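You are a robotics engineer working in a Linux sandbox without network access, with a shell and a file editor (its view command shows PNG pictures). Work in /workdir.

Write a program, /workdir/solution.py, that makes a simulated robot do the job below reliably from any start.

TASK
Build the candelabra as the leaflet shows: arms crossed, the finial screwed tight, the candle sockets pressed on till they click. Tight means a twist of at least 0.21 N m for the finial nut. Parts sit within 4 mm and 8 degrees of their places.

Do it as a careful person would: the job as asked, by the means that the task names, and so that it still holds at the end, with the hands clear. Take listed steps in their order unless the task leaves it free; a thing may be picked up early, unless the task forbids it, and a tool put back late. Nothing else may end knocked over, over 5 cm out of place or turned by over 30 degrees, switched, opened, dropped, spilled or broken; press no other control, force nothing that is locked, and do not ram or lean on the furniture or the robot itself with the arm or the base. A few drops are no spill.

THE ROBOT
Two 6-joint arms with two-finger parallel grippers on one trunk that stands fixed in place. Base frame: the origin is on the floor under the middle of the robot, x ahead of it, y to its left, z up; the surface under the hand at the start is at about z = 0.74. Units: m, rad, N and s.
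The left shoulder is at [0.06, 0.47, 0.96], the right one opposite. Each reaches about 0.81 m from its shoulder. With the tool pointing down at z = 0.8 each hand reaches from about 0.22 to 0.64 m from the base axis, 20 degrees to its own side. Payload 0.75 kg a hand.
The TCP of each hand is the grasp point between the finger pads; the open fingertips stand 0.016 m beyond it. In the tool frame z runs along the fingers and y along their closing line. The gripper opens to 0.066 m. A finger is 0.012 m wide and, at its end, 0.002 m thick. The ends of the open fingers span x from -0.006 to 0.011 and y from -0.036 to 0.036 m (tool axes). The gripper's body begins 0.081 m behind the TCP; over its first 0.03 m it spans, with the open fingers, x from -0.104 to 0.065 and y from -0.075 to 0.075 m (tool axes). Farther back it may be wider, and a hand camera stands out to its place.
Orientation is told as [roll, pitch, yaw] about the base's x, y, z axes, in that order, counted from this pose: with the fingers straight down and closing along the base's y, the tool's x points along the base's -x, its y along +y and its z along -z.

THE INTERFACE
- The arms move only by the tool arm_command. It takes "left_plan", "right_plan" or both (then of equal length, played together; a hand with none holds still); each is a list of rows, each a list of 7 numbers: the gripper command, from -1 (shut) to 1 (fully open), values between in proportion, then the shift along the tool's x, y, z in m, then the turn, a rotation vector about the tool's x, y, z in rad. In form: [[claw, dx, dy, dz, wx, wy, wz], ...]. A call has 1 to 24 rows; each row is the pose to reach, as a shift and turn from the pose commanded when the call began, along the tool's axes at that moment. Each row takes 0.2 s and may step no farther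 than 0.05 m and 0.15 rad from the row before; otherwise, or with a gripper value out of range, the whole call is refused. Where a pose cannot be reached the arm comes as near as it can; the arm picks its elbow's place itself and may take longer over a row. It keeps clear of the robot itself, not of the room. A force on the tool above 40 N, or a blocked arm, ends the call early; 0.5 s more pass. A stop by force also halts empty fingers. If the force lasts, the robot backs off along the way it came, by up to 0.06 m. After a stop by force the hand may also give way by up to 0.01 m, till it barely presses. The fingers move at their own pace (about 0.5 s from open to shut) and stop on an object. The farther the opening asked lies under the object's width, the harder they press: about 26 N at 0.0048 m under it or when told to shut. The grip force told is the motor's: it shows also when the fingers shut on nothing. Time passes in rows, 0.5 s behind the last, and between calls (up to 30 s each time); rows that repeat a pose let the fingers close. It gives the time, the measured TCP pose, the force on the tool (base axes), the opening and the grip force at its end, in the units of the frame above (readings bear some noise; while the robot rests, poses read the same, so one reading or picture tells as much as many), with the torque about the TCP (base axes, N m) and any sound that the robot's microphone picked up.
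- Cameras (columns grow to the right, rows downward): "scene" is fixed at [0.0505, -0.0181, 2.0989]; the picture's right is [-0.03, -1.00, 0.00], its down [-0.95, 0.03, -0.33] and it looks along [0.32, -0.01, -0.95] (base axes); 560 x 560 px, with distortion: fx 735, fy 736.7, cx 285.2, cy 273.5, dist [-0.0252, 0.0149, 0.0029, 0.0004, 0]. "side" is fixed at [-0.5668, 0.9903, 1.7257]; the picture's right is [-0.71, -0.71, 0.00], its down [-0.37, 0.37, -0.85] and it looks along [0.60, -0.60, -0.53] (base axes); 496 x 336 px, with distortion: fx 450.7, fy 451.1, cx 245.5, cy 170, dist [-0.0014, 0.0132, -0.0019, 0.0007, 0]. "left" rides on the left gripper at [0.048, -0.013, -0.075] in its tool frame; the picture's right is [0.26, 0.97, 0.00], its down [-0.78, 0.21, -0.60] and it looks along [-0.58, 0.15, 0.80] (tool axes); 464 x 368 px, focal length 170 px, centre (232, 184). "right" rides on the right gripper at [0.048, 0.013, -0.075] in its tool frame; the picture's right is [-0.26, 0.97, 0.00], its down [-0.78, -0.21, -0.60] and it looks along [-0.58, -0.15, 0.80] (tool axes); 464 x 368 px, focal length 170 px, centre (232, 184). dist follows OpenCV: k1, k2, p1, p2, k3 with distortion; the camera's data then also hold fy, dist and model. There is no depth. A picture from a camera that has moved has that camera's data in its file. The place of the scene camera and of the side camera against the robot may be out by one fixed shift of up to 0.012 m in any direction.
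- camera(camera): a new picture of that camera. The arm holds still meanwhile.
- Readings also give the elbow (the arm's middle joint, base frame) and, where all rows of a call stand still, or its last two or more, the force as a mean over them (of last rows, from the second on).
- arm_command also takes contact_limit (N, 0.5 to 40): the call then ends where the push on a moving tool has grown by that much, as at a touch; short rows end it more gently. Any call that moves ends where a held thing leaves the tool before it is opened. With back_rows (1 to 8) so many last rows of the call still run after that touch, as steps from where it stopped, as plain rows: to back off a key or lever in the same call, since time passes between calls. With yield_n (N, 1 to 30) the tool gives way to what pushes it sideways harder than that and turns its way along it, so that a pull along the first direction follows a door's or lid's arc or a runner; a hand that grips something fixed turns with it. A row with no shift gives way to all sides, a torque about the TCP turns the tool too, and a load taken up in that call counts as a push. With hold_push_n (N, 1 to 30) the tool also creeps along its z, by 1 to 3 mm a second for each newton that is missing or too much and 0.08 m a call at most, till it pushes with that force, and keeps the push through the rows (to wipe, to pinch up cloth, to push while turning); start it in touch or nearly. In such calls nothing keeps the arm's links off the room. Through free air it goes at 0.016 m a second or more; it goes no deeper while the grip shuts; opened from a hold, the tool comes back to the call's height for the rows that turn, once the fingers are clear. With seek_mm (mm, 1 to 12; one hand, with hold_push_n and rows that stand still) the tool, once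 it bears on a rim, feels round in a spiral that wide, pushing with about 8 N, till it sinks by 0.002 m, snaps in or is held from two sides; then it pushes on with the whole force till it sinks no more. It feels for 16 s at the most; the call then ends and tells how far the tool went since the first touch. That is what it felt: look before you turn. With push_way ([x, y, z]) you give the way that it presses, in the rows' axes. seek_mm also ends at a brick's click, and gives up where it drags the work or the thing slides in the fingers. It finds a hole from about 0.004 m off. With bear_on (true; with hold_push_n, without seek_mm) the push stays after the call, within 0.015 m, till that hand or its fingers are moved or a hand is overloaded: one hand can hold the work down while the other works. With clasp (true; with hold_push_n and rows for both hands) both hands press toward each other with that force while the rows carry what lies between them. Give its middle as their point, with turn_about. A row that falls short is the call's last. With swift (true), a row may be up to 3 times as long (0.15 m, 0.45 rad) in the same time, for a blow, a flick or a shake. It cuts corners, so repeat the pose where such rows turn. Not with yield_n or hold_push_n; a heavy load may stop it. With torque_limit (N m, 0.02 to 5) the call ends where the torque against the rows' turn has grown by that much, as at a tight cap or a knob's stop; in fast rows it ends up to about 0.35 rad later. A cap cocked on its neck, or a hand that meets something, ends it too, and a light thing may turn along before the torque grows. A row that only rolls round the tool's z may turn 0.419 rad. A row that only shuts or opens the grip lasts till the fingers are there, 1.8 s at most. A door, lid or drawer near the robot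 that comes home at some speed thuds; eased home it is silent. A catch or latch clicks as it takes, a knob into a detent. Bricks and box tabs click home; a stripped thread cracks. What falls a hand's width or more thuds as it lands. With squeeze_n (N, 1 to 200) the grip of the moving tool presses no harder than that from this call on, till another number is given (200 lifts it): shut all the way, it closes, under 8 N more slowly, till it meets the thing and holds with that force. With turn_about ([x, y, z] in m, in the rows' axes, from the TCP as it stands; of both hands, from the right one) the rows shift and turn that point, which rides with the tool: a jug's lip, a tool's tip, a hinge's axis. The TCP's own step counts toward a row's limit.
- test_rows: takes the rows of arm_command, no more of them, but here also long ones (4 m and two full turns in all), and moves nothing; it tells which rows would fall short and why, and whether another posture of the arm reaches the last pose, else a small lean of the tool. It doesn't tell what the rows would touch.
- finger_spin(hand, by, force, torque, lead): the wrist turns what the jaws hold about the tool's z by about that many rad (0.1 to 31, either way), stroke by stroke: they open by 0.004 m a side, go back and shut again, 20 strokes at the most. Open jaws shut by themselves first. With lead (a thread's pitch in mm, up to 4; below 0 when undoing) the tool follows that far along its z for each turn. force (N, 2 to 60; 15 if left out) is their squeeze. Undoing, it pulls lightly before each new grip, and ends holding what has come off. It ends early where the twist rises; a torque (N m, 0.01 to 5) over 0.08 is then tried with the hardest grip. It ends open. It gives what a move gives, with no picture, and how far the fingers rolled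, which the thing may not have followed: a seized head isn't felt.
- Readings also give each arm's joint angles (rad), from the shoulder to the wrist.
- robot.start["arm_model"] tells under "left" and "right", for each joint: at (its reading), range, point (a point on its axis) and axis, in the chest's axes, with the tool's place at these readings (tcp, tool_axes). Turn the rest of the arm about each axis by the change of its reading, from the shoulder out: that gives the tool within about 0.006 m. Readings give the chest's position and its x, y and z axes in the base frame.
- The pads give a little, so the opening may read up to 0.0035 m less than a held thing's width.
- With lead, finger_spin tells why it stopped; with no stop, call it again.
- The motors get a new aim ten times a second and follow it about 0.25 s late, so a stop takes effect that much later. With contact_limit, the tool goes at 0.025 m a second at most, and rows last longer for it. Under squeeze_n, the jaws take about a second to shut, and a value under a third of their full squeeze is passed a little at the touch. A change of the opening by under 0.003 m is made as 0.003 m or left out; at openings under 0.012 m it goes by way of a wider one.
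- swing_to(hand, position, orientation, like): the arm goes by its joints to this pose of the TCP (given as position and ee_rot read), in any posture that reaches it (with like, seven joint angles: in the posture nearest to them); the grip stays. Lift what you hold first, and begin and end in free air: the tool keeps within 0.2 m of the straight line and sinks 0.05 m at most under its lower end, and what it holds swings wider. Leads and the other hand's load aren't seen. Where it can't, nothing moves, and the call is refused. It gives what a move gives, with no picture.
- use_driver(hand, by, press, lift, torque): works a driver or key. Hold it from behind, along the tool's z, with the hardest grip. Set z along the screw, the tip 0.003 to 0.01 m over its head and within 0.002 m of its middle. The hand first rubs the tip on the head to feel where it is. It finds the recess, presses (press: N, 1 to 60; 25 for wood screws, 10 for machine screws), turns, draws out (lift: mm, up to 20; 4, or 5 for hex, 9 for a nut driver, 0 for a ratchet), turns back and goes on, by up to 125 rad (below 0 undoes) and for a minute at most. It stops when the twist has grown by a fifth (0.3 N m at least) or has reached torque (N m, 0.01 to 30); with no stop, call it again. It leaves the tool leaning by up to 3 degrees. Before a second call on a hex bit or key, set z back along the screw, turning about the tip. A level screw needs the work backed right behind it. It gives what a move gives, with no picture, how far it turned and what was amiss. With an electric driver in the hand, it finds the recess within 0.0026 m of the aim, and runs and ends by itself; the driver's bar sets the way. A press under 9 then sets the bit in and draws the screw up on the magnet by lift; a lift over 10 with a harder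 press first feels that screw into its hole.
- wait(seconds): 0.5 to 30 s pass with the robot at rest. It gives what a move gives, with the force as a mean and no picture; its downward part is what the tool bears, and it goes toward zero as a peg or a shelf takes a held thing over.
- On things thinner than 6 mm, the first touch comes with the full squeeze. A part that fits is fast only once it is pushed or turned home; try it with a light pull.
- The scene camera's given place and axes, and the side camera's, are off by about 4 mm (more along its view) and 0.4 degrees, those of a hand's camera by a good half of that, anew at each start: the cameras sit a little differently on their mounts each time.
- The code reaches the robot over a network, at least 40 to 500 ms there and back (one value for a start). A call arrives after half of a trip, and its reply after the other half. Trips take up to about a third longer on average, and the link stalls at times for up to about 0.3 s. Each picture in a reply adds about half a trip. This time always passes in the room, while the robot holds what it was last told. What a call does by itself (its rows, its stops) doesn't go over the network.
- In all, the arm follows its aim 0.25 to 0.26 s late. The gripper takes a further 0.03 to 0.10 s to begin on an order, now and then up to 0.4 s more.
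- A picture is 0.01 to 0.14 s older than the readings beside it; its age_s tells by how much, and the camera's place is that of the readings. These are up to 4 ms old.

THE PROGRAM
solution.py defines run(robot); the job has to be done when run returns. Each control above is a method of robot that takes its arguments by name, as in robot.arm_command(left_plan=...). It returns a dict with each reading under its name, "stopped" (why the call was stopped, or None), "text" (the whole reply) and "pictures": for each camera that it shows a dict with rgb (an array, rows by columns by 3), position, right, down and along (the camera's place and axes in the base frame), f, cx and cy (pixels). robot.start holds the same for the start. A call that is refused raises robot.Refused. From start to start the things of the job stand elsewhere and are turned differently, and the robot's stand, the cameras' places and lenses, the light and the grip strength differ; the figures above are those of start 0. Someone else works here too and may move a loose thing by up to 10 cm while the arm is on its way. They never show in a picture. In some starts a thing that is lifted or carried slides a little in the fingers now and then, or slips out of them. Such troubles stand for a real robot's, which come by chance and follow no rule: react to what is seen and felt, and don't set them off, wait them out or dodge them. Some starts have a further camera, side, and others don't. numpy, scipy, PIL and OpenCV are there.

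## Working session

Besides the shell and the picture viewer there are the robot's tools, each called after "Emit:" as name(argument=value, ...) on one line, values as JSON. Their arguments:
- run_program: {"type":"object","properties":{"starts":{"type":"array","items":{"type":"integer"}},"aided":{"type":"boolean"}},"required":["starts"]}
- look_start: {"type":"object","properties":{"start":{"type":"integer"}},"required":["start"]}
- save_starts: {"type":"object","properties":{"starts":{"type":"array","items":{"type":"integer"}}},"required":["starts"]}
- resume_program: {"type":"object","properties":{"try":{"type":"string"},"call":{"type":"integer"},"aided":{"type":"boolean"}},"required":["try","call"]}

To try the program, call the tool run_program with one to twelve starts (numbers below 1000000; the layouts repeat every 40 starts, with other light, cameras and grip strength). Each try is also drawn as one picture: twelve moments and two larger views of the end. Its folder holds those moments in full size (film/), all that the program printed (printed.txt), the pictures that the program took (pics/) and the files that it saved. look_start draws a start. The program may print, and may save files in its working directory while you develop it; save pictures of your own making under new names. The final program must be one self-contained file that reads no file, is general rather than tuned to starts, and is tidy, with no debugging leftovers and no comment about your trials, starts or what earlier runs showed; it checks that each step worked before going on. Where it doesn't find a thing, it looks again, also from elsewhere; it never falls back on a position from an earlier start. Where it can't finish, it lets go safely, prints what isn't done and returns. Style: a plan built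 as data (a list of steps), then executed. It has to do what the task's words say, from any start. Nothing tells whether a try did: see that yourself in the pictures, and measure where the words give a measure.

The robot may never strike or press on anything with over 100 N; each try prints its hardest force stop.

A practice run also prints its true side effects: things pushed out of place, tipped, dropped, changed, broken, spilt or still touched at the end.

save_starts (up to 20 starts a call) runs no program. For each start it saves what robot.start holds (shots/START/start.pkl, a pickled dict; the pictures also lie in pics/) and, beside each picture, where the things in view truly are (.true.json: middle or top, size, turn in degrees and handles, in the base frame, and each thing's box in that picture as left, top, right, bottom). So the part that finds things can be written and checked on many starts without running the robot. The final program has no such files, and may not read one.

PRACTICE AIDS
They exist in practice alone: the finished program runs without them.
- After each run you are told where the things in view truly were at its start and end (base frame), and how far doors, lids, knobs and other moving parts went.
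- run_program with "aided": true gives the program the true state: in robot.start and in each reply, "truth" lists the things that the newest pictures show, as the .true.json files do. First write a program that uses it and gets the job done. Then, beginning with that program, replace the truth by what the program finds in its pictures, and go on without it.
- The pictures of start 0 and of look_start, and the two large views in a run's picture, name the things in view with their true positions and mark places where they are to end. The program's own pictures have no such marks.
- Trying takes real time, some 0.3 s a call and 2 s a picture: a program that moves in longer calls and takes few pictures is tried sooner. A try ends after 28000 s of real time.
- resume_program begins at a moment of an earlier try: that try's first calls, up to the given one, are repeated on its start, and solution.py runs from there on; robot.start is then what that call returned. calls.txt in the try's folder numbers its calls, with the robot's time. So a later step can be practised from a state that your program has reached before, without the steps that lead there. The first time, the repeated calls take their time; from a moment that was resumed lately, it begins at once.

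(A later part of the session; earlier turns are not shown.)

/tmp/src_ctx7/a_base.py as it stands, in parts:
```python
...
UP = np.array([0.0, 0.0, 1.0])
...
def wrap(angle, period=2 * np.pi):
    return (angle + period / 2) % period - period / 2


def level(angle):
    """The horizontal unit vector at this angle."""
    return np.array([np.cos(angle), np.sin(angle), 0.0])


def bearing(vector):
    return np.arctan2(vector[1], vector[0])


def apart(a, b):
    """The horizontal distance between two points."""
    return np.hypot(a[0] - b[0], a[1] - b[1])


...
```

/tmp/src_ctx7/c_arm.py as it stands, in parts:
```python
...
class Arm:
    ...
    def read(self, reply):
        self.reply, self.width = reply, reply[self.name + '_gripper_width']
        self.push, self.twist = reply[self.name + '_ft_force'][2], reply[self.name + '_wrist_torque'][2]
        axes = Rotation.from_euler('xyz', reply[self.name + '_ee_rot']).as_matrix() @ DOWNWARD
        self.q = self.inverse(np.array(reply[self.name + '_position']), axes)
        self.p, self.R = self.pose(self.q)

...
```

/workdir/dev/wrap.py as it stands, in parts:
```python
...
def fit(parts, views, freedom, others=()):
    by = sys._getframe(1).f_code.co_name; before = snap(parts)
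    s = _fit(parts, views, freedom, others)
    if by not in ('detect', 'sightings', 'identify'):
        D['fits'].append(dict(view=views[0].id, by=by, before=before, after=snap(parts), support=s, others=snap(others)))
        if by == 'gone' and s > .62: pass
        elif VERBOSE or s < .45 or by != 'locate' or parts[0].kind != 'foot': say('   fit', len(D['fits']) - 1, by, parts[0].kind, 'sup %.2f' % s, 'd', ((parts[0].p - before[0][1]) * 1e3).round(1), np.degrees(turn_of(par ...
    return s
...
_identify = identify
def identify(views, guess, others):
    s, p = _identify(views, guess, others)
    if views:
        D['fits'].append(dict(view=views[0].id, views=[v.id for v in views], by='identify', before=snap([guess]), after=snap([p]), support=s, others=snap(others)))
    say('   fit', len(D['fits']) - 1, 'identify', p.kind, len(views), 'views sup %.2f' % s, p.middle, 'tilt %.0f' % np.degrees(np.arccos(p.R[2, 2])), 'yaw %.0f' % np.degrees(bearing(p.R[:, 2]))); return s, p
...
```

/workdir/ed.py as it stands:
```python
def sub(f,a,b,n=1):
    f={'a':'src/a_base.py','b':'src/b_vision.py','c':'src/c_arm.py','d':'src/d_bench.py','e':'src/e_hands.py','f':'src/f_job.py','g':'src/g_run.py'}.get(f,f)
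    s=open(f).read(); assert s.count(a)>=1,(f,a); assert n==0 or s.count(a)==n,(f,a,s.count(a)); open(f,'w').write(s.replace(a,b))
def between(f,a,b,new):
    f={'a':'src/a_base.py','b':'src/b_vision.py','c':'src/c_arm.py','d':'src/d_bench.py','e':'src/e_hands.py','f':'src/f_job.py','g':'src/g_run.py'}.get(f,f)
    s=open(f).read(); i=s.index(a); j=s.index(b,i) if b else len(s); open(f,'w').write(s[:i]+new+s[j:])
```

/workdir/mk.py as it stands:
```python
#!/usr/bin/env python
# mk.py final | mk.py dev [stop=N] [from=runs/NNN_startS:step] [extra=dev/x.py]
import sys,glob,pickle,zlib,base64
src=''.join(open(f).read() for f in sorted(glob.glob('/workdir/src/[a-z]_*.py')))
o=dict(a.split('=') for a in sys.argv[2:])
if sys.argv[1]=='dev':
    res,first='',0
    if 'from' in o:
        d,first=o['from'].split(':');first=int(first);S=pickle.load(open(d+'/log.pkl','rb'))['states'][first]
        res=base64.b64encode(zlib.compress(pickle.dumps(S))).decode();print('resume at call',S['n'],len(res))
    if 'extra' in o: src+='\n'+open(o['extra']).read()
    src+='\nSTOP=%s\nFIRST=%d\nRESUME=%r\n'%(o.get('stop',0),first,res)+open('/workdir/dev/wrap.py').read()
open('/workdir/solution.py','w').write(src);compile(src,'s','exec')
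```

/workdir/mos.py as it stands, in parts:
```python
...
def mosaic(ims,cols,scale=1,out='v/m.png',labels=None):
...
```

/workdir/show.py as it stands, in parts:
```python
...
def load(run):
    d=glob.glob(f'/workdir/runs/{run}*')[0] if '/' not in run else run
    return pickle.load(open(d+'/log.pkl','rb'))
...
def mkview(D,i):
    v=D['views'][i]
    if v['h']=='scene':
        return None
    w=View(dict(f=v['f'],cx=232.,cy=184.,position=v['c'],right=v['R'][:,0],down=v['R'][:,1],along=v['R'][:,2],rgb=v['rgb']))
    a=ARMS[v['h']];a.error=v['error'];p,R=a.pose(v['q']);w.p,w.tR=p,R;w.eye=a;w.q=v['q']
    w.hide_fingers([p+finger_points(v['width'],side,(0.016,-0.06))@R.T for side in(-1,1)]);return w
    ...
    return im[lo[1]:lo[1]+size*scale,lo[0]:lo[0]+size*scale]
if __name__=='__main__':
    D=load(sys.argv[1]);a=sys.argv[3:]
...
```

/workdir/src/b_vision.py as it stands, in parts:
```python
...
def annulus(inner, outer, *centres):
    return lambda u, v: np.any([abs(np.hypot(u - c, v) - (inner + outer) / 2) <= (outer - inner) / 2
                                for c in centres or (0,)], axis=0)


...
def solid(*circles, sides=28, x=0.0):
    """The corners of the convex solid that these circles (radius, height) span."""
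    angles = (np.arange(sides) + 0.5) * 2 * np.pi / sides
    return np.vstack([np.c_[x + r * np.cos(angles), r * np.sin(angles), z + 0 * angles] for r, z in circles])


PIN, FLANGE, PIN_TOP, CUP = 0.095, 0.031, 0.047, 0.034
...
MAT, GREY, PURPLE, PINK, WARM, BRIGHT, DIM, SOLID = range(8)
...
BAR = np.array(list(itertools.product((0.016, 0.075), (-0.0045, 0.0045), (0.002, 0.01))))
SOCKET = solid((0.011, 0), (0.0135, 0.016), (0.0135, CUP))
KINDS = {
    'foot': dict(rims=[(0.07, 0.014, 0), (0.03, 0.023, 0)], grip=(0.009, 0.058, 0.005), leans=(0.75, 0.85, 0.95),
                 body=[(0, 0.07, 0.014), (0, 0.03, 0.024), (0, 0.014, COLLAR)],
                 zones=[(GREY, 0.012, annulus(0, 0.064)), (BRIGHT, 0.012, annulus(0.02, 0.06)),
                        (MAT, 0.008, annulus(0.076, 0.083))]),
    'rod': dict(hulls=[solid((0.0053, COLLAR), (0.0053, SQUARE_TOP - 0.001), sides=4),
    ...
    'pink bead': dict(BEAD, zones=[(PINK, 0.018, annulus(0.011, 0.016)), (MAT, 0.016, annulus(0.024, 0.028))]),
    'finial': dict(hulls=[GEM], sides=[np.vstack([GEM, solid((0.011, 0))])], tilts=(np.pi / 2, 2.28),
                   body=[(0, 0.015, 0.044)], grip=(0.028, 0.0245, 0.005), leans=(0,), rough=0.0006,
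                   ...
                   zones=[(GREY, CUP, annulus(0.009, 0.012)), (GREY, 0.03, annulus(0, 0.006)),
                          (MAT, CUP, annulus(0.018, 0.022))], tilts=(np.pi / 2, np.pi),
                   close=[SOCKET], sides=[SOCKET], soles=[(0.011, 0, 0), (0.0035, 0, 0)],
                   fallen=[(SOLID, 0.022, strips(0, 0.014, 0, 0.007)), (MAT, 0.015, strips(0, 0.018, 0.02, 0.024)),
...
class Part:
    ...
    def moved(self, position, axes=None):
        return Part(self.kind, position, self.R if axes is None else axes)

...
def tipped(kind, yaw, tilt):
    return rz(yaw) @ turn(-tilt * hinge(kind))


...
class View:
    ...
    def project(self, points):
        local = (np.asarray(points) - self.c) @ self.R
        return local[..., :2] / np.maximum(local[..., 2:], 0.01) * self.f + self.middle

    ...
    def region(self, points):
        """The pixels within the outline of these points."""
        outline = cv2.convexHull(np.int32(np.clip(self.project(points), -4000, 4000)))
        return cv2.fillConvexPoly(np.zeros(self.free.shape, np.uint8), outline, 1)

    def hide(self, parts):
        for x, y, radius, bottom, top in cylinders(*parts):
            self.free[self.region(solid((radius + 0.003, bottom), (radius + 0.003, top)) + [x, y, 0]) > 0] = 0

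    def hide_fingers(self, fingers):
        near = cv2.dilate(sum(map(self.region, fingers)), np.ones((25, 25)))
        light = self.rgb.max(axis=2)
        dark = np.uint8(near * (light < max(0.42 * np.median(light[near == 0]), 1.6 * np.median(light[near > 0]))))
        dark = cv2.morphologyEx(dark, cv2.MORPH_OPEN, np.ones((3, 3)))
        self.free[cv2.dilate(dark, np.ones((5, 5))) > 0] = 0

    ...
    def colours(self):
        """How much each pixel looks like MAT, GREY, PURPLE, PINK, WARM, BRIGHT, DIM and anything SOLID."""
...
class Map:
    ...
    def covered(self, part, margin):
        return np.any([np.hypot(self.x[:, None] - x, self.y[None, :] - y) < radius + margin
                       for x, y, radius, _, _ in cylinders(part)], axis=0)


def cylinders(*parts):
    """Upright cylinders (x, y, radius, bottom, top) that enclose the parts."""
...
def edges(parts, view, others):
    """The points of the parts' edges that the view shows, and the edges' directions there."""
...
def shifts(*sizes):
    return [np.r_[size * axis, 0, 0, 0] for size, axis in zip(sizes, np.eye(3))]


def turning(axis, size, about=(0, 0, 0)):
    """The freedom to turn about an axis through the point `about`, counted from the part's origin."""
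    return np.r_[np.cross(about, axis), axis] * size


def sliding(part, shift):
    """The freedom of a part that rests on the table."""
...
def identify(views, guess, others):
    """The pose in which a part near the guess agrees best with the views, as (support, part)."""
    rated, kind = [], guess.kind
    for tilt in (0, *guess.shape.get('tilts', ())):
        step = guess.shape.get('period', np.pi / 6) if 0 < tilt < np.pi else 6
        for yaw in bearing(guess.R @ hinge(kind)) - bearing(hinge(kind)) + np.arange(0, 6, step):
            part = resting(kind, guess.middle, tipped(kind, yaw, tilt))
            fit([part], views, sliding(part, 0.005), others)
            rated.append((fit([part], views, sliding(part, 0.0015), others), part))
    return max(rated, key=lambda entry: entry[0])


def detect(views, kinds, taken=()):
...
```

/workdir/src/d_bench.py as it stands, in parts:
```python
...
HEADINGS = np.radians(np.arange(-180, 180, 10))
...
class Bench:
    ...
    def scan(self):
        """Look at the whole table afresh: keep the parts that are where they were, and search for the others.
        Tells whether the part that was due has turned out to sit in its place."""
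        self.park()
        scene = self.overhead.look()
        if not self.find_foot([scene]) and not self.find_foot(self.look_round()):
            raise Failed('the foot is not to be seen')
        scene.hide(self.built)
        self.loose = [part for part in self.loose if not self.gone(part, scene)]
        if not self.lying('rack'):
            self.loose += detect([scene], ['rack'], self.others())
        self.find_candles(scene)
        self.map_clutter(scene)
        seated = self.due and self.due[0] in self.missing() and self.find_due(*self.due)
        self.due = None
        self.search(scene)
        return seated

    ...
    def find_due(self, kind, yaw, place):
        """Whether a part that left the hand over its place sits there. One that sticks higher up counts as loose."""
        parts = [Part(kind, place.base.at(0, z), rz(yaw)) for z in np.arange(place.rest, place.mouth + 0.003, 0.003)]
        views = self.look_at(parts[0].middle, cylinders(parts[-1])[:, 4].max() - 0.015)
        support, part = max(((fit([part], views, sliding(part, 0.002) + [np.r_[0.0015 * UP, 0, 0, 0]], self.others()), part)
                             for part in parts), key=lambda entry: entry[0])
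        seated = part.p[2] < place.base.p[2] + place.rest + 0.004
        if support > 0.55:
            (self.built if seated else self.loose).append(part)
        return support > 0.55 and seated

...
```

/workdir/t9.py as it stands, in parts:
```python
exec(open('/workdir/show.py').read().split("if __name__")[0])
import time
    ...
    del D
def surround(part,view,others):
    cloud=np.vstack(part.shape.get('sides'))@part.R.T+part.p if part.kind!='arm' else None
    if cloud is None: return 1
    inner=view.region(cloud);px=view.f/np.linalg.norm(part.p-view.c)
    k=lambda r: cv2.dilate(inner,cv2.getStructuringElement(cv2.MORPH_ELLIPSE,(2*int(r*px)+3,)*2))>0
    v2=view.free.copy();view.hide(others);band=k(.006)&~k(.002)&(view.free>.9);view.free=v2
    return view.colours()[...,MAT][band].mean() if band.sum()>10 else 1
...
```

View /workdir/v/m.png

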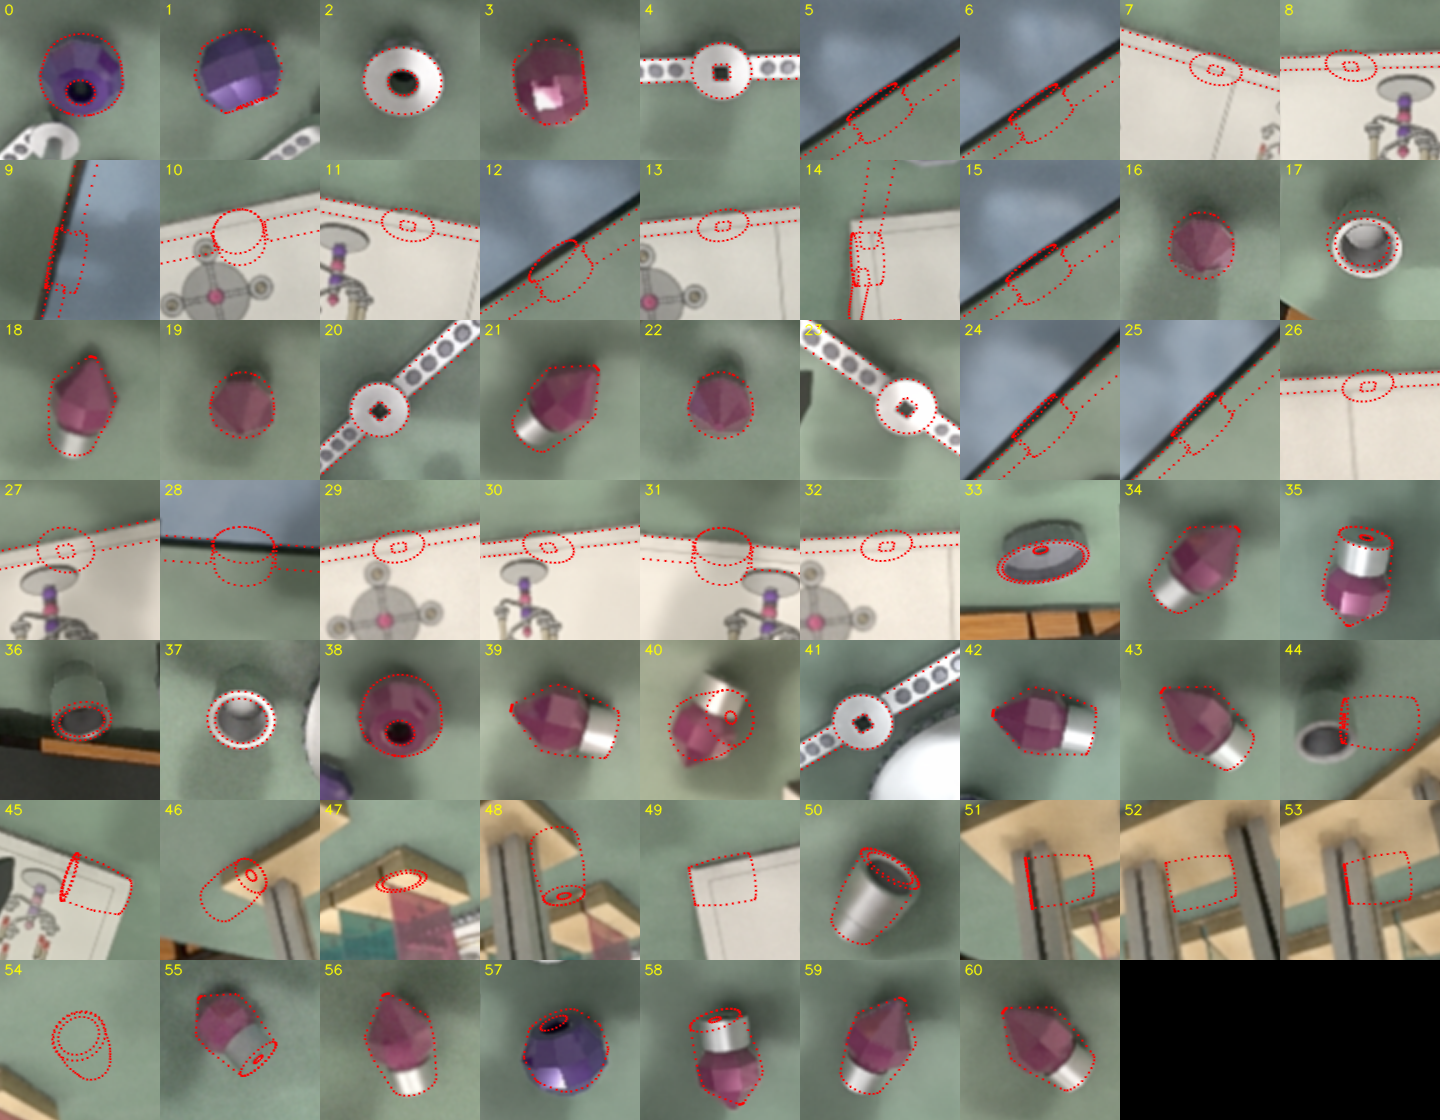

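```bash
cd /workdir && python - <<'E'
from ed import *
sub('b',"tilts=(np.pi / 2, 2.28),","tilts=(1.4, np.pi / 2, 2.28),")
sub('b',"(MAT, CUP, annulus(0.018, 0.022))], tilts=(np.pi / 2, np.pi),","(MAT, CUP, annulus(0.018, 0.022))], tilts=(1.42, np.pi / 2, np.pi),")
between('b',"    def hide(self, parts):","    def hide_fingers",'''    def covered(self, parts):
        """The pixels that these parts may cover."""
        mask = np.zeros(self.free.shape, np.uint8)
        for x, y, radius, bottom, top in cylinders(*parts):
            mask |= self.region(solid((radius + 0.003, bottom), (radius + 0.003, top)) + [x, y, 0])
        return mask

    def mat_round(self, part, others):
        """The share of mat in what shows round the part."""
        band = (cv2.dilate(self.covered([part]), np.ones((11, 11))) > self.covered([part, *others])) & (self.free > 0.9)
        return self.colours()[band, MAT].mean() if band.any() else 1.0

''')
sub('d',"        scene.hide(self.built)\n","        scene.free[scene.covered(self.built) > 0] = 0\n")
sub('b',"""            rated.append((fit([part], views, sliding(part, 0.0015), others), part))
    return max(rated, key=lambda entry: entry[0])
""","""            fit([part], views, sliding(part, 0.0015), others)
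            rated.append((agreement(part, views, others), part))
    return max(rated, key=lambda entry: entry[0])
""")
sub('b',"def identify(views, guess, others):","""def agreement(part, views, others):
    \"\"\"How well the views confirm a part where it is, allowing each of them its own small error.\"\"\"
    return sum(fit([part.moved(part.p)], [view], shifts(0.001, 0.001), others) for view in views) / max(len(views), 1)


def identify(views, guess, others):""")
sub('d',"""                    if support > 0.55:
                        self.loose.append(part)
""","""                    if views and support * np.mean([1 + view.mat_round(part, self.others()) for view in views]) > 1.02:
                        self.loose.append(part)
""")
sub('dev/wrap.py',"('detect', 'sightings', 'identify')","('detect', 'sightings', 'identify', '<genexpr>')")
E
./mk.py dev; python - <<'E'
s=open('/workdir/t9.py').read()
s=s[:s.index('def surround')]+'''
S0=KINDS['socket']['sides']
for name,g,others,vs,old in cases:
    if g.kind in('socket','finial') or old>.4 and g.kind=='arm':
        s,p=identify(vs,g,others);su=np.mean([1+v.mat_round(p,others) for v in vs])/2;e=''
        if g.kind=='socket':
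            KINDS['socket']['sides']=[solid((.0135,.016),(.0135,CUP)),solid((.011,0),(.011,.013))];s2,p2=identify(vs,g,others);KINDS['socket']['sides']=S0;e='two %.2f %.0f'%(s2,np.degrees(np.arccos(p2.R[2,2])))
        print(name,g.kind,'old %.2f new %.2f x %.2f = %.2f tilt %.0f'%(old,s,su,s*su,np.degrees(np.arccos(p.R[2,2]))),e)
'''
open('/workdir/t10.py','w').write(s)
E
python t10.py
```

```text
045_start3:160 arm old 0.83 new 0.83 x 1.00 = 0.83 tilt 0 
045_start3:182 arm old 0.47 new 0.46 x 0.79 = 0.36 tilt 0 
045_start3:183 arm old 0.41 new 0.41 x 0.74 = 0.31 tilt 0 
045_start3:249 arm old 0.46 new 0.46 x 0.78 = 0.36 tilt 0 
046_start2:95 finial old 0.80 new 0.91 x 1.00 = 0.91 tilt 0 
046_start5:30 socket old 0.72 new 0.70 x 1.00 = 0.70 tilt 0 two 0.70 0
046_start7:94 finial old 0.74 new 0.76 x 1.00 = 0.76 tilt 90 
046_start8:94 finial old 0.68 new 0.83 x 1.00 = 0.83 tilt 0 
046_start9:76 arm old 0.82 new 0.85 x 0.98 = 0.83 tilt 0 
053_start10:155 finial old 0.60 new 0.77 x 1.00 = 0.77 tilt 80 
053_start14:112 finial old 0.75 new 0.87 x 0.97 = 0.84 tilt 0 
054_start10:64 arm old 0.74 new 0.82 x 0.98 = 0.81 tilt 0 
054_start10:114 arm old 0.47 new 0.50 x 0.75 = 0.38 tilt 0 
054_start10:115 arm old 0.42 new 0.43 x 0.71 = 0.31 tilt 0 
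054_start10:117 arm old 0.42 new 0.43 x 0.80 = 0.35 tilt 0 
054_start10:173 arm old 0.60 new 0.59 x 0.75 = 0.44 tilt 0 
054_start19:86 finial old 0.71 new 0.72 x 1.00 = 0.72 tilt 90 
054_start21:94 finial old 0.83 new 0.83 x 1.00 = 0.83 tilt 90 
054_start22:30 socket old 0.73 new 0.84 x 0.87 = 0.74 tilt 0 two 0.84 0
054_start25:26 socket old 0.84 new 0.89 x 1.00 = 0.88 tilt 0 two 0.89 0
056_start22:35 finial old 0.75 new 0.75 x 1.00 = 0.75 tilt 90 
056_start23:92 finial old 0.53 new 0.72 x 1.00 = 0.72 tilt 80 
056_start28:26 arm old 0.78 new 0.84 x 1.00 = 0.84 tilt 0 
056_start28:50 finial old 0.86 new 0.86 x 1.00 = 0.86 tilt 90 
056_start29:92 finial old 0.86 new 0.88 x 1.00 = 0.88 tilt 90 
056_start29:232 socket old 0.44 new 0.35 x 0.89 = 0.31 tilt 90 two 0.30 0
056_start29:233 socket old 0.44 new 0.63 x 0.80 = 0.51 tilt 81 two 0.56 81
056_start29:234 socket old 0.41 new 0.41 x 0.84 = 0.34 tilt 90 two 0.39 90
056_start29:235 socket old 0.40 new 0.40 x 0.79 = 0.31 tilt 0 two 0.40 0
056_start29:237 socket old 0.51 new 0.49 x 0.75 = 0.37 tilt 180 two 0.48 81
056_start29:239 socket old 0.76 new 0.53 x 0.80 = 0.43 tilt 90 two 0.59 90
056_start29:255 socket old 0.51 new 0.55 x 1.00 = 0.55 tilt 81 two 0.51 81
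056_start29:266 socket old 0.47 new 0.51 x 0.73 = 0.37 tilt 90 two 0.47 90
056_start29:356 socket old 0.48 new 0.41 x 0.64 = 0.26 tilt 81 two 0.38 90
056_start29:372 socket old 0.41 new 0.46 x 0.67 = 0.31 tilt 90 two 0.45 90
056_start29:379 socket old 0.15 new 0.18 x 1.00 = 0.18 tilt 81 two 0.17 81
056_start30:89 finial old 0.64 new 0.83 x 1.00 = 0.83 tilt 131 
056_start31:83 finial old 0.78 new 0.77 x 1.00 = 0.77 tilt 90 
056_start6:155 finial old 0.69 new 0.84 x 1.00 = 0.84 tilt 80 
056_start6:174 finial old 0.75 new 0.80 x 1.00 = 0.80 tilt 90 
056_start8:91 finial old 0.79 new 0.83 x 1.00 = 0.83 tilt 90 
```

```bash
cd /workdir && cat > t11.py <<'E'
exec(open('/workdir/show.py').read().split("if __name__")[0])
D=load('056_start29');ims=[]
def draw(v,p,others=()):
    sc=6;im=cv2.resize(np.uint8(255*np.clip(v.rgb[...,::-1]/255,0,1)**.7),None,fx=sc,fy=sc,interpolation=cv2.INTER_CUBIC);u=v.project(edges([p],v,others)[0])
    for a in u: cv2.circle(im,tuple(np.int32(((a+.5)*sc-.5)*8)),8,(0,0,255),-1,cv2.LINE_AA,3)
    c=np.clip(u.mean(0)-40,0,[464-80,368-80]).astype(int)*sc;ims.append(im[c[1]:c[1]+80*sc,c[0]:c[0]+80*sc])
f=D['fits'][255];vs=[mkview(D,v) for v in f['views']];g=Part(*f['before'][0]);s,p=identify(vs,g,[])
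print(s,p.middle)
for v in vs: draw(v,p)
ax=p.R[:,1]
for v in vs:
    q=p.moved(p.p);print(fit([q],[v],sliding(q,.002)+[np.r_[.002*UP,0,0,0],turning(ax,.1,q.middle-q.p)]),q.middle-p.middle,np.degrees(np.arccos(q.R[2,2])));draw(v,q)
mosaic(ims,3)
E
python t11.py
```

```text
0.54554707 [ 0.6139 -0.3074  0.7534]
0.6791526 [-0.0008 -0.0012  0.0009] 78.36235063171756
0.88886267 [0.0028 0.0015 0.0005] 68.10452568063201
0.94623655 [0.0008 0.0012 0.0009] 73.2097772224757
```

View /workdir/v/m.png

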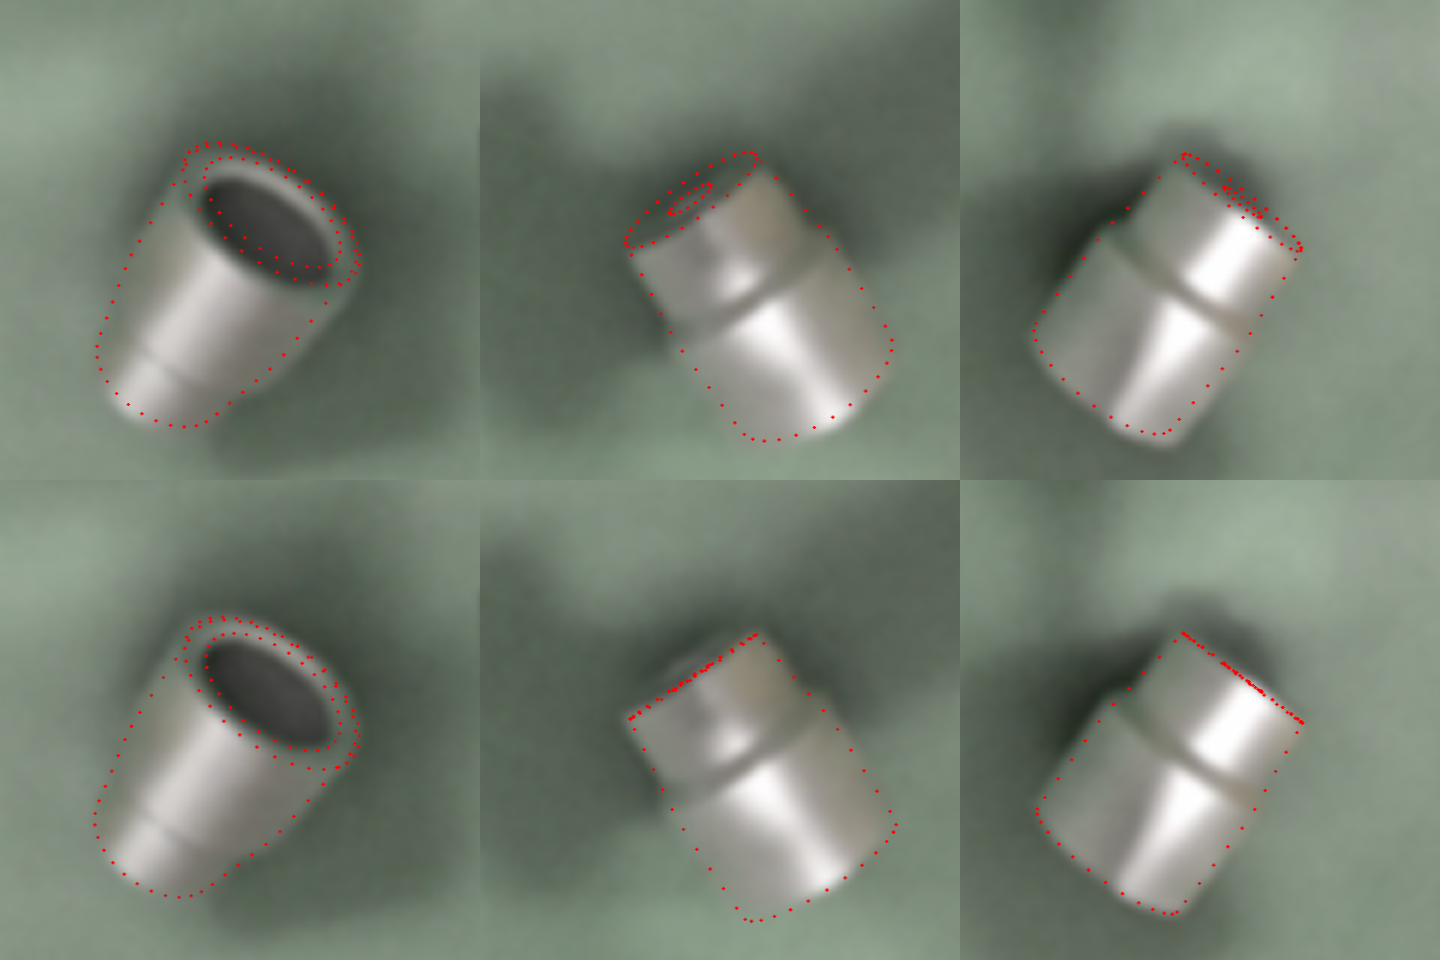

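```bash
cd /workdir && cat >> t11.py <<'E'
K=KINDS['socket']
for r0,r1,z1,t in itertools.product((.0105,.011),(.0135,.014),(.014,),(1.27,1.32)):
  for so in ([(r0,0,0),(.0035,0,0)],[(r0,0,0)]):
    K['sides']=[solid((r0,0),(r1,z1),(r1,CUP))];K['tilts']=(t,);K['soles']=so
    s,p=identify(vs,g,[]);print(r0,r1,z1,t,len(so),round(s,2),[round(float(agreement(p,[v],[])),2) for v in vs])
E
python t11.py | tail -16
```

```text
0.0105 0.0135 0.014 1.27 2 0.71 [0.61, 0.57, 0.96]
0.0105 0.0135 0.014 1.27 1 0.77 [0.64, 0.7, 0.96]
0.0105 0.0135 0.014 1.32 2 0.7 [0.57, 0.62, 0.91]
0.0105 0.0135 0.014 1.32 1 0.76 [0.59, 0.77, 0.93]
0.0105 0.014 0.014 1.27 2 0.72 [0.65, 0.58, 0.95]
0.0105 0.014 0.014 1.27 1 0.71 [0.62, 0.59, 0.92]
0.0105 0.014 0.014 1.32 2 0.75 [0.7, 0.61, 0.95]
0.0105 0.014 0.014 1.32 1 0.79 [0.69, 0.73, 0.95]
0.011 0.0135 0.014 1.27 2 0.72 [0.65, 0.57, 0.94]
0.011 0.0135 0.014 1.27 1 0.77 [0.66, 0.73, 0.92]
0.011 0.0135 0.014 1.32 2 0.74 [0.64, 0.67, 0.9]
0.011 0.0135 0.014 1.32 1 0.77 [0.64, 0.79, 0.89]
0.011 0.014 0.014 1.27 2 0.71 [0.64, 0.55, 0.94]
0.011 0.014 0.014 1.27 1 0.68 [0.6, 0.49, 0.93]
0.011 0.014 0.014 1.32 2 0.75 [0.69, 0.62, 0.92]
0.011 0.014 0.014 1.32 1 0.77 [0.7, 0.72, 0.89]
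```

```bash
cd /workdir && python - <<'E'
from ed import *
sub('b',"tilts=(1.42, np.pi / 2, np.pi),","tilts=(1.31, np.pi / 2, np.pi),")
sub('b',"close=[SOCKET], sides=[SOCKET], soles=[(0.011, 0, 0), (0.0035, 0, 0)],","close=[solid((0.011, 0), (0.0135, 0.016), (0.0135, CUP))],\n                   sides=[solid((0.0105, 0), (0.014, 0.014), (0.014, CUP))], soles=[(0.0105, 0, 0), (0.0035, 0, 0)],")
sub('b',"SOCKET = solid((0.011, 0), (0.0135, 0.016), (0.0135, CUP))\n","")
E
./mk.py dev; cat > t12.py <<'E'
exec(open('/workdir/t11.py').read().split("f=D['fits']")[0])
import time
print([(i,v['h'],v['by']) for i,v in enumerate(D['views']) if 105<i<112 or 148<i<153])
f=D['fits'][227];others=[Part(*p) for p in f['others']];base=Part(*f['before'][0]);pin=base.p-[0,0,.0055]
others=[o for o in others if apart(o.p,pin)>.02 and o.kind!='arm']
for ids in ((108,109,110),(150,151,152),(106,),(201,),(203,)):
    vs=[mkview(D,v) for v in ids];rated=[];t=time.time()
    for a in HEADINGS[::3]:
        R=tipped('socket',a+np.pi,.7);p=Part('socket',pin+.016*level(a)+.026*UP-R[:,2]*CUP/2,R)
        for k in (1,.4):
            fit([p],vs,shifts(.003*k,.003*k,.002*k)+[turning(UP,.2*k,pin-p.p),turning(p.R[:,1],.12*k,p.middle-p.p)],others)
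        rated.append((agreement(p,vs,others),p))
    s,p=max(rated,key=lambda e:e[0]);print(round(s,2),sorted([round(float(e[0]),2) for e in rated])[::-1][:5],p.middle-pin,apart(p.middle,pin),np.degrees([np.arccos(p.R[2,2]),bearing(p.R[:,2]),bearing(p.middle-pin)]),time.time()-t)
    for v in vs[:3 if len(ims)==0 else 1]: draw(v,p,others)
mosaic([cv2.resize(i,None,fx=.75,fy=.75) for i in ims],4)
E
python t12.py
```

```text
[(106, 'right', 'check'), (107, 'scene', 'scan'), (108, 'left', 'look_at'), (109, 'left', 'look_at'), (110, 'left', 'look_at'), (111, 'right', 'look_at'), (149, 'scene', 'scan'), (150, 'left', 'look_at'), (151, 'left', 'look_at'), (152, 'left', 'look_at')]
0.85 [0.85, 0.56, 0.42, 0.39, 0.38] [-0.0004 -0.0126  0.0247] 0.01265463650401312 [ 61.0276 -99.3771 -91.6068] 1.0602312088012695
0.91 [0.91, 0.5, 0.45, 0.39, 0.37] [-0.0001 -0.0125  0.0244] 0.012538679162931157 [  61.8536 -100.4246  -90.5037] 0.9106905460357666
0.52 [0.52, 0.49, 0.47, 0.32, 0.23] [-0.0011 -0.0152  0.0269] 0.015241607012452063 [  43.2265 -107.9368  -94.1561] 0.33449792861938477
0.46 [0.46, 0.46, 0.45, 0.43, 0.42] [-0.0103 -0.0048  0.0264] 0.011326568477989352 [  33.3603 -171.252  -155.0961] 0.31964707374572754
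0.49 [0.49, 0.47, 0.43, 0.4, 0.34] [-0.0107 -0.0087  0.0266] 0.013770225923981229 [  32.7536 -133.0596 -140.8492] 0.3304252624511719
```

View /workdir/v/m.png

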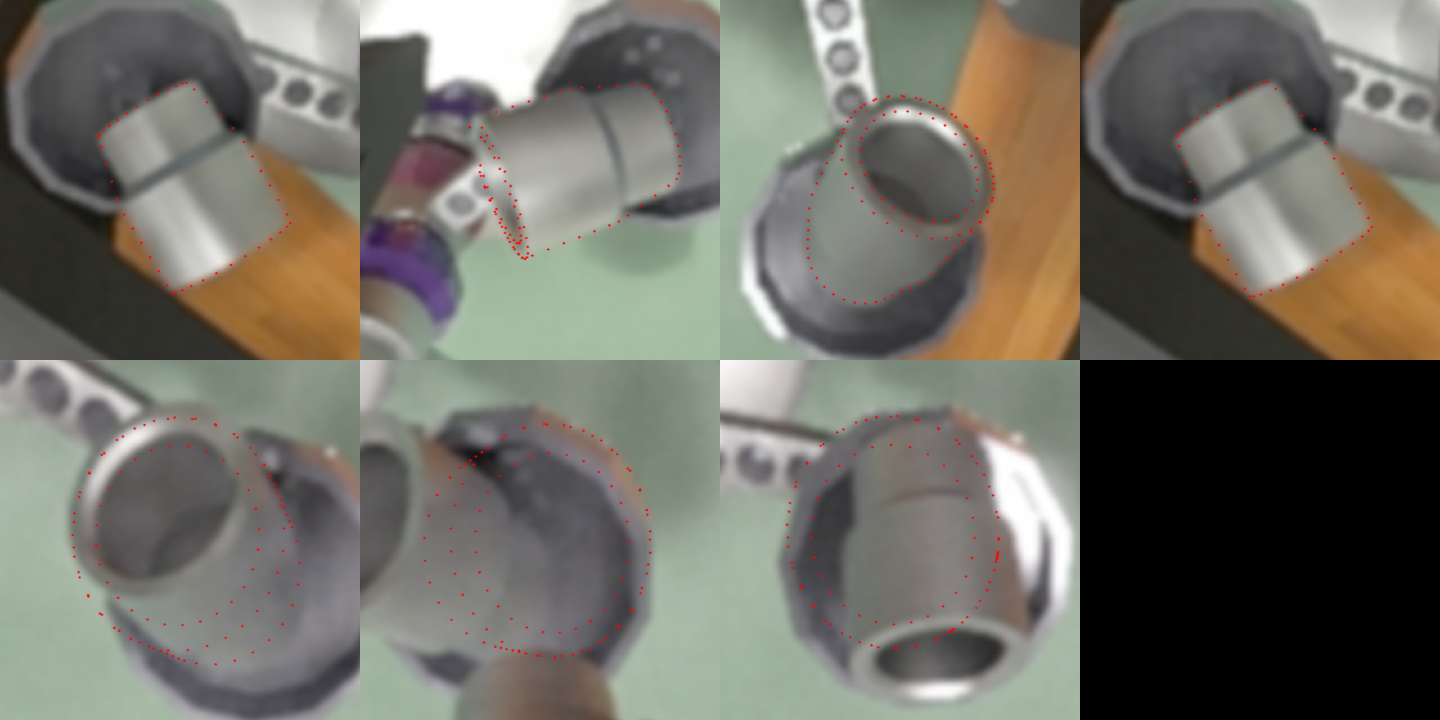

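```bash
cd /workdir && grep -v "gone" runs/056_start28/printed_full.txt | sed -n 3,22p | cut -c1-420; grep "pick \|== step" runs/056_start22/printed_full.txt | cut -c1-130 | head -42; tail -4 runs/056_start22/printed_full.txt | cut -c1-600
```

```text
[51 86s]    fit 1 find_candles candle sup 0.79 d [-0.4  0.6  0. ] [0. 0. 0.]
[51 86s]    fit 2 find_candles candle sup 0.81 d [-0.6  0.8  0. ] [0. 0. 0.]
[51 86s]    fit 3 find_candles candle sup 0.82 d [-0.7  0.8  0. ] [0. 0. 0.]
[51 86s]   scan [('foot', 302, -64, 0.57), ('rack', 457, -304, 0.48), ('arm', 501, 154, 0.9), ('arm', 322, 78, 0.88), ('purp', 333, 164, 0.95), ('purp', 248, 186, 0.94), ('pink', 398, 266, 0.87), ('fini', 380, 169, 0.81, 'lying'), ('spac', 233, 269, 0.93), ('ring', 308, -276, 0.66), ('sock', 421, -76, 0.81), ('ring', 233, -428, 0.65), ('sock', 284, -180, 0.78), ('ring', 499, -475, 0.6), ('sock', 516, -298, 0.74), ('r
[51 86s] == step 1 bring the foot within reach of both hands real 119
[51 86s]   pick arm [0.3219 0.0777] left cost 0.04 lean 0.00 -> [0.375 0.34  0.74 ]
[54 102s]    fit 4 confirm arm sup 0.00 d [0.9 2.7 0. ] [0. 0. 1.]
[54 102s]    fit 5 identify arm 1 views sup 0.06 [0.3217 0.0753 0.7555] tilt 101 yaw 78
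[54 102s] Could not bring the foot within reach of both hands: the arm is not where it was.
[62 114s]    fit 6 find_foot foot sup 0.69 d [-0.  0.  0.] [0. 0. 0.]
[73 149s]    fit 26 identify arm 3 views sup 0.78 [0.2949 0.0296 0.747 ] tilt 0 yaw 0
[73 149s]   scan [('foot', 302, -64, 0.57), ('rack', 457, -304, 0.48), ('arm', 501, 154, 0.9), ('purp', 333, 164, 0.95), ('purp', 248, 186, 0.94), ('pink', 398, 266, 0.87), ('fini', 380, 169, 0.81, 'lying'), ('spac', 233, 269, 0.93), ('ring', 308, -276, 0.66), ('sock', 421, -76, 0.81), ('ring', 233, -428, 0.65), ('sock', 284, -180, 0.78), ('ring', 499, -475, 0.6), ('sock', 516, -298, 0.74), ('ring', 204, -291, 0.35),
[73 149s] == step 1 bring the foot within reach of both hands real 157
[73 149s]   pick finial [0.3797 0.1695] left cost 2.11 lean 0.00 -> [0.416  0.1559 0.7543]
[79 169s]    fit 27 confirm finial sup 0.77 d [-1.6  3.3  0. ] [ 0.   0.  -3.7]
[87 177s]    fit 28 gauge finial sup 0.89 d [0.1 0.  0.9] [ 0.   0.8 -0. ]
[87 177s]   held [-24.1   0.2   4.6] w 0.0268 gf 29.5
[89 181s]    fit 29 gauge finial sup 0.81 d [-0.1  0.   0.7] [-0.6 -0.4 -0. ]
[98 194s]    fit 30 find_foot foot sup 0.68 d [-0.  0.  0.] [0. 0. 0.]
[105 213s]    fit 50 identify finial 3 views sup 0.86 [0.4119 0.1778 0.7543] tilt 90 yaw 123
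[0 0s] == step 0 find the parts real 0
[52 90s] == step 1 bring the foot within reach of both hands real 123
[52 90s]   pick socket [ 0.3144 -0.0715] right cost 0.56 lean 0.00 -> [ 0.375 -0.125  0.74 ]
[67 121s]   pick socket [0.2056 0.048 ] right cost 0.51 lean 0.30 -> [ 0.375 -0.2    0.74 ]
[87 146s]   pick finial [0.2221 0.1479] left cost 1.30 lean 0.30 -> [0.476  0.2159 0.7543]
[136 251s] == step 2 thread the first purple bead real 222
[136 251s]   pick purple bead [0.4701 0.3728] left cost 0.02 lean 0.00 -> [0.3282 0.0403 0.8394]
[154 278s] == step 3 thread the spacer real 235
[154 278s]   pick spacer [0.4088 0.3624] left cost 0.19 lean 0.00 -> [0.3301 0.041  0.8386]
[174 307s] == step 4 thread the pink bead real 247
[174 307s]   pick pink bead [0.506  0.1623] left cost 0.05 lean 0.15 -> [0.3314 0.0413 0.8375]
[192 333s] == step 5 thread the first arm real 259
[192 333s]   pick arm [0.3131 0.2059] left cost 0.48 lean 0.00 -> [0.3315 0.0412 0.8524]
[219 374s] == step 6 thread the second purple bead real 280
[219 374s]   pick purple bead [0.5499 0.3634] left cost 0.02 lean 0.00 -> [0.3306 0.0432 0.866 ]
[240 409s] == step 7 thread the second arm across the first real 295
[240 409s]   pick arm [0.339  0.2894] left cost 0.51 lean 0.15 -> [0.33   0.0403 0.8948]
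[262 440s] == step 8 start the finial on its thread real 312
[262 440s]   pick finial [0.4789 0.219 ] left cost 1.65 lean 0.84 -> [0.48 0.22 0.74]
[286 473s]   pick finial [0.4823 0.221 ] left cost 0.00 lean 0.00 -> [0.3311 0.0425 0.9088]
[309 513s] == step 9 screw the finial tight real 348
[433 707s] == step 10 put on drip ring 1 real 455
[433 707s]   pick ring [ 0.3482 -0.4043] right cost 2.46 lean 0.60 -> [0.349  0.1349 0.8777]
[457 746s] == step 11 put on drip ring 2 real 473
[457 746s]   pick ring [ 0.2993 -0.1933] right cost 0.32 lean 0.45 -> [0.4241 0.0255 0.9218]
[485 789s] == step 12 put on drip ring 3 real 495
[485 789s]   pick ring [ 0.2258 -0.1119] right cost 1.53 lean 0.15 -> [0.2368 0.0559 0.9224]
[510 829s] == step 13 put on drip ring 4 real 517
[518 849s] == step 13 put on drip ring 4 real 528
[519 849s] == step 13 put on drip ring 4 real 536
[520 849s] == step 13 put on drip ring 4 real 545
[521 849s] == step 13 put on drip ring 4 real 553
[522 849s] == step 13 put on drip ring 4 real 561
[522 849s] Could not put on drip ring 4: there is no way to move the ring.
[523 849s]    fit 230 find_foot foot sup 0.70 d [0.9 0.3 0. ] [0. 0. 0.]
[523 849s]   scan [('foot', 330, 41, 0.53), ('rack', 496, -212, 0.62), ('sock', 306, -315, 0.8), ('sock', 231, -175, 0.74), ('ring', 470, 1, 0.67), ('cand', 492, -290, 0.0), ('cand', 495, -238, 0.0), ('cand', 498, -186, 0.0), ('cand', 501, -134, 0.0), ('sock', 374, -125, 0.0), ('sock', 376, -200, 0.0)]
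[523 849s] Not done: put on drip ring 4; put on socket 1; press socket 1 until it clicks; put on socket 2; press socket 2 until it clicks; put on socket 3; press socket 3 until it clicks; put on socket 4; press socket 4 until it clicks; put in candle 1; put in candle 2; put in candle 3; put in candle 4; take the hands away.
```

```bash
cd /workdir && ls && wc -l src/*.py && cat src/a_base.py
```

```text
an1.py
an2.py
an3.py
an4.py
an5.py
an6.py
dev
ed.py
exp1.py
fitk.py
kin.py
lay.py
mf.py
mi.py
mk.py
mos.py
mv.py
off.py
pics
rect.py
runs
sfm.py
shots
show.py
solution.py
src
st.py
start0
stats.py
t.py
t1.py
t10.py
t11.py
t12.py
t2.py
t3.py
t4.py
t5.py
t6.py
t7.py
t8.py
t9.py
t_cal.py
t_det.py
t_e.py
t_f.py
t_plan.py
t_rim.py
t_rim2.py
truecam.py
v
   70 src/a_base.py
  470 src/b_vision.py
  312 src/c_arm.py
  411 src/d_bench.py
  178 src/e_hands.py
  394 src/f_job.py
   68 src/g_run.py
 1903 total
"""Build the candelabra of the leaflet with two arms.

The parts are found in the scene camera's picture and then serve as landmarks to calibrate both arms and
their cameras. The job itself is the list PLAN, which is worked off step by step; every step is checked.
"""
import collections
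import contextlib
import functools
import itertools

import cv2
import numpy as np
from scipy.optimize import least_squares, linear_sum_assignment
from scipy.spatial.transform import Rotation

TABLE = 0.74
UP = np.array([0.0, 0.0, 1.0])
DOWNWARD = np.diag([-1.0, 1.0, -1.0])


class Failed(Exception):
    """A step did not work; it may be tried again."""


# ---------------------------------------------------------------- geometry

def turn(vector):
    return cv2.Rodrigues(np.asarray(vector, float))[0]


def turn_of(matrix):
    return Rotation.from_matrix(matrix).as_rotvec()


def rz(angle):
    c, s = np.cos(angle), np.sin(angle)
    return np.array([[c, -s, 0], [s, c, 0], [0, 0, 1]])


def ry(angle):
    c, s = np.cos(angle), np.sin(angle)
    return np.array([[c, 0, s], [0, 1, 0], [-s, 0, c]])


def wrap(angle, period=2 * np.pi):
    return (angle + period / 2) % period - period / 2


def level(angle):
    """The horizontal unit vector at this angle."""
    return np.array([np.cos(angle), np.sin(angle), 0.0])


def bearing(vector):
    return np.arctan2(vector[1], vector[0])


def apart(a, b):
    """The horizontal distance between two points."""
    return np.hypot(a[0] - b[0], a[1] - b[1])


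def attitude(heading, lean=0.0):
    """Tool axes: fingers down, then leaned forward along the heading; they close across it."""
    return rz(heading) @ ry(-lean) @ DOWNWARD


def ramp(value, low, high):
    return np.clip((value - low) / (high - low), 0, 1)
```

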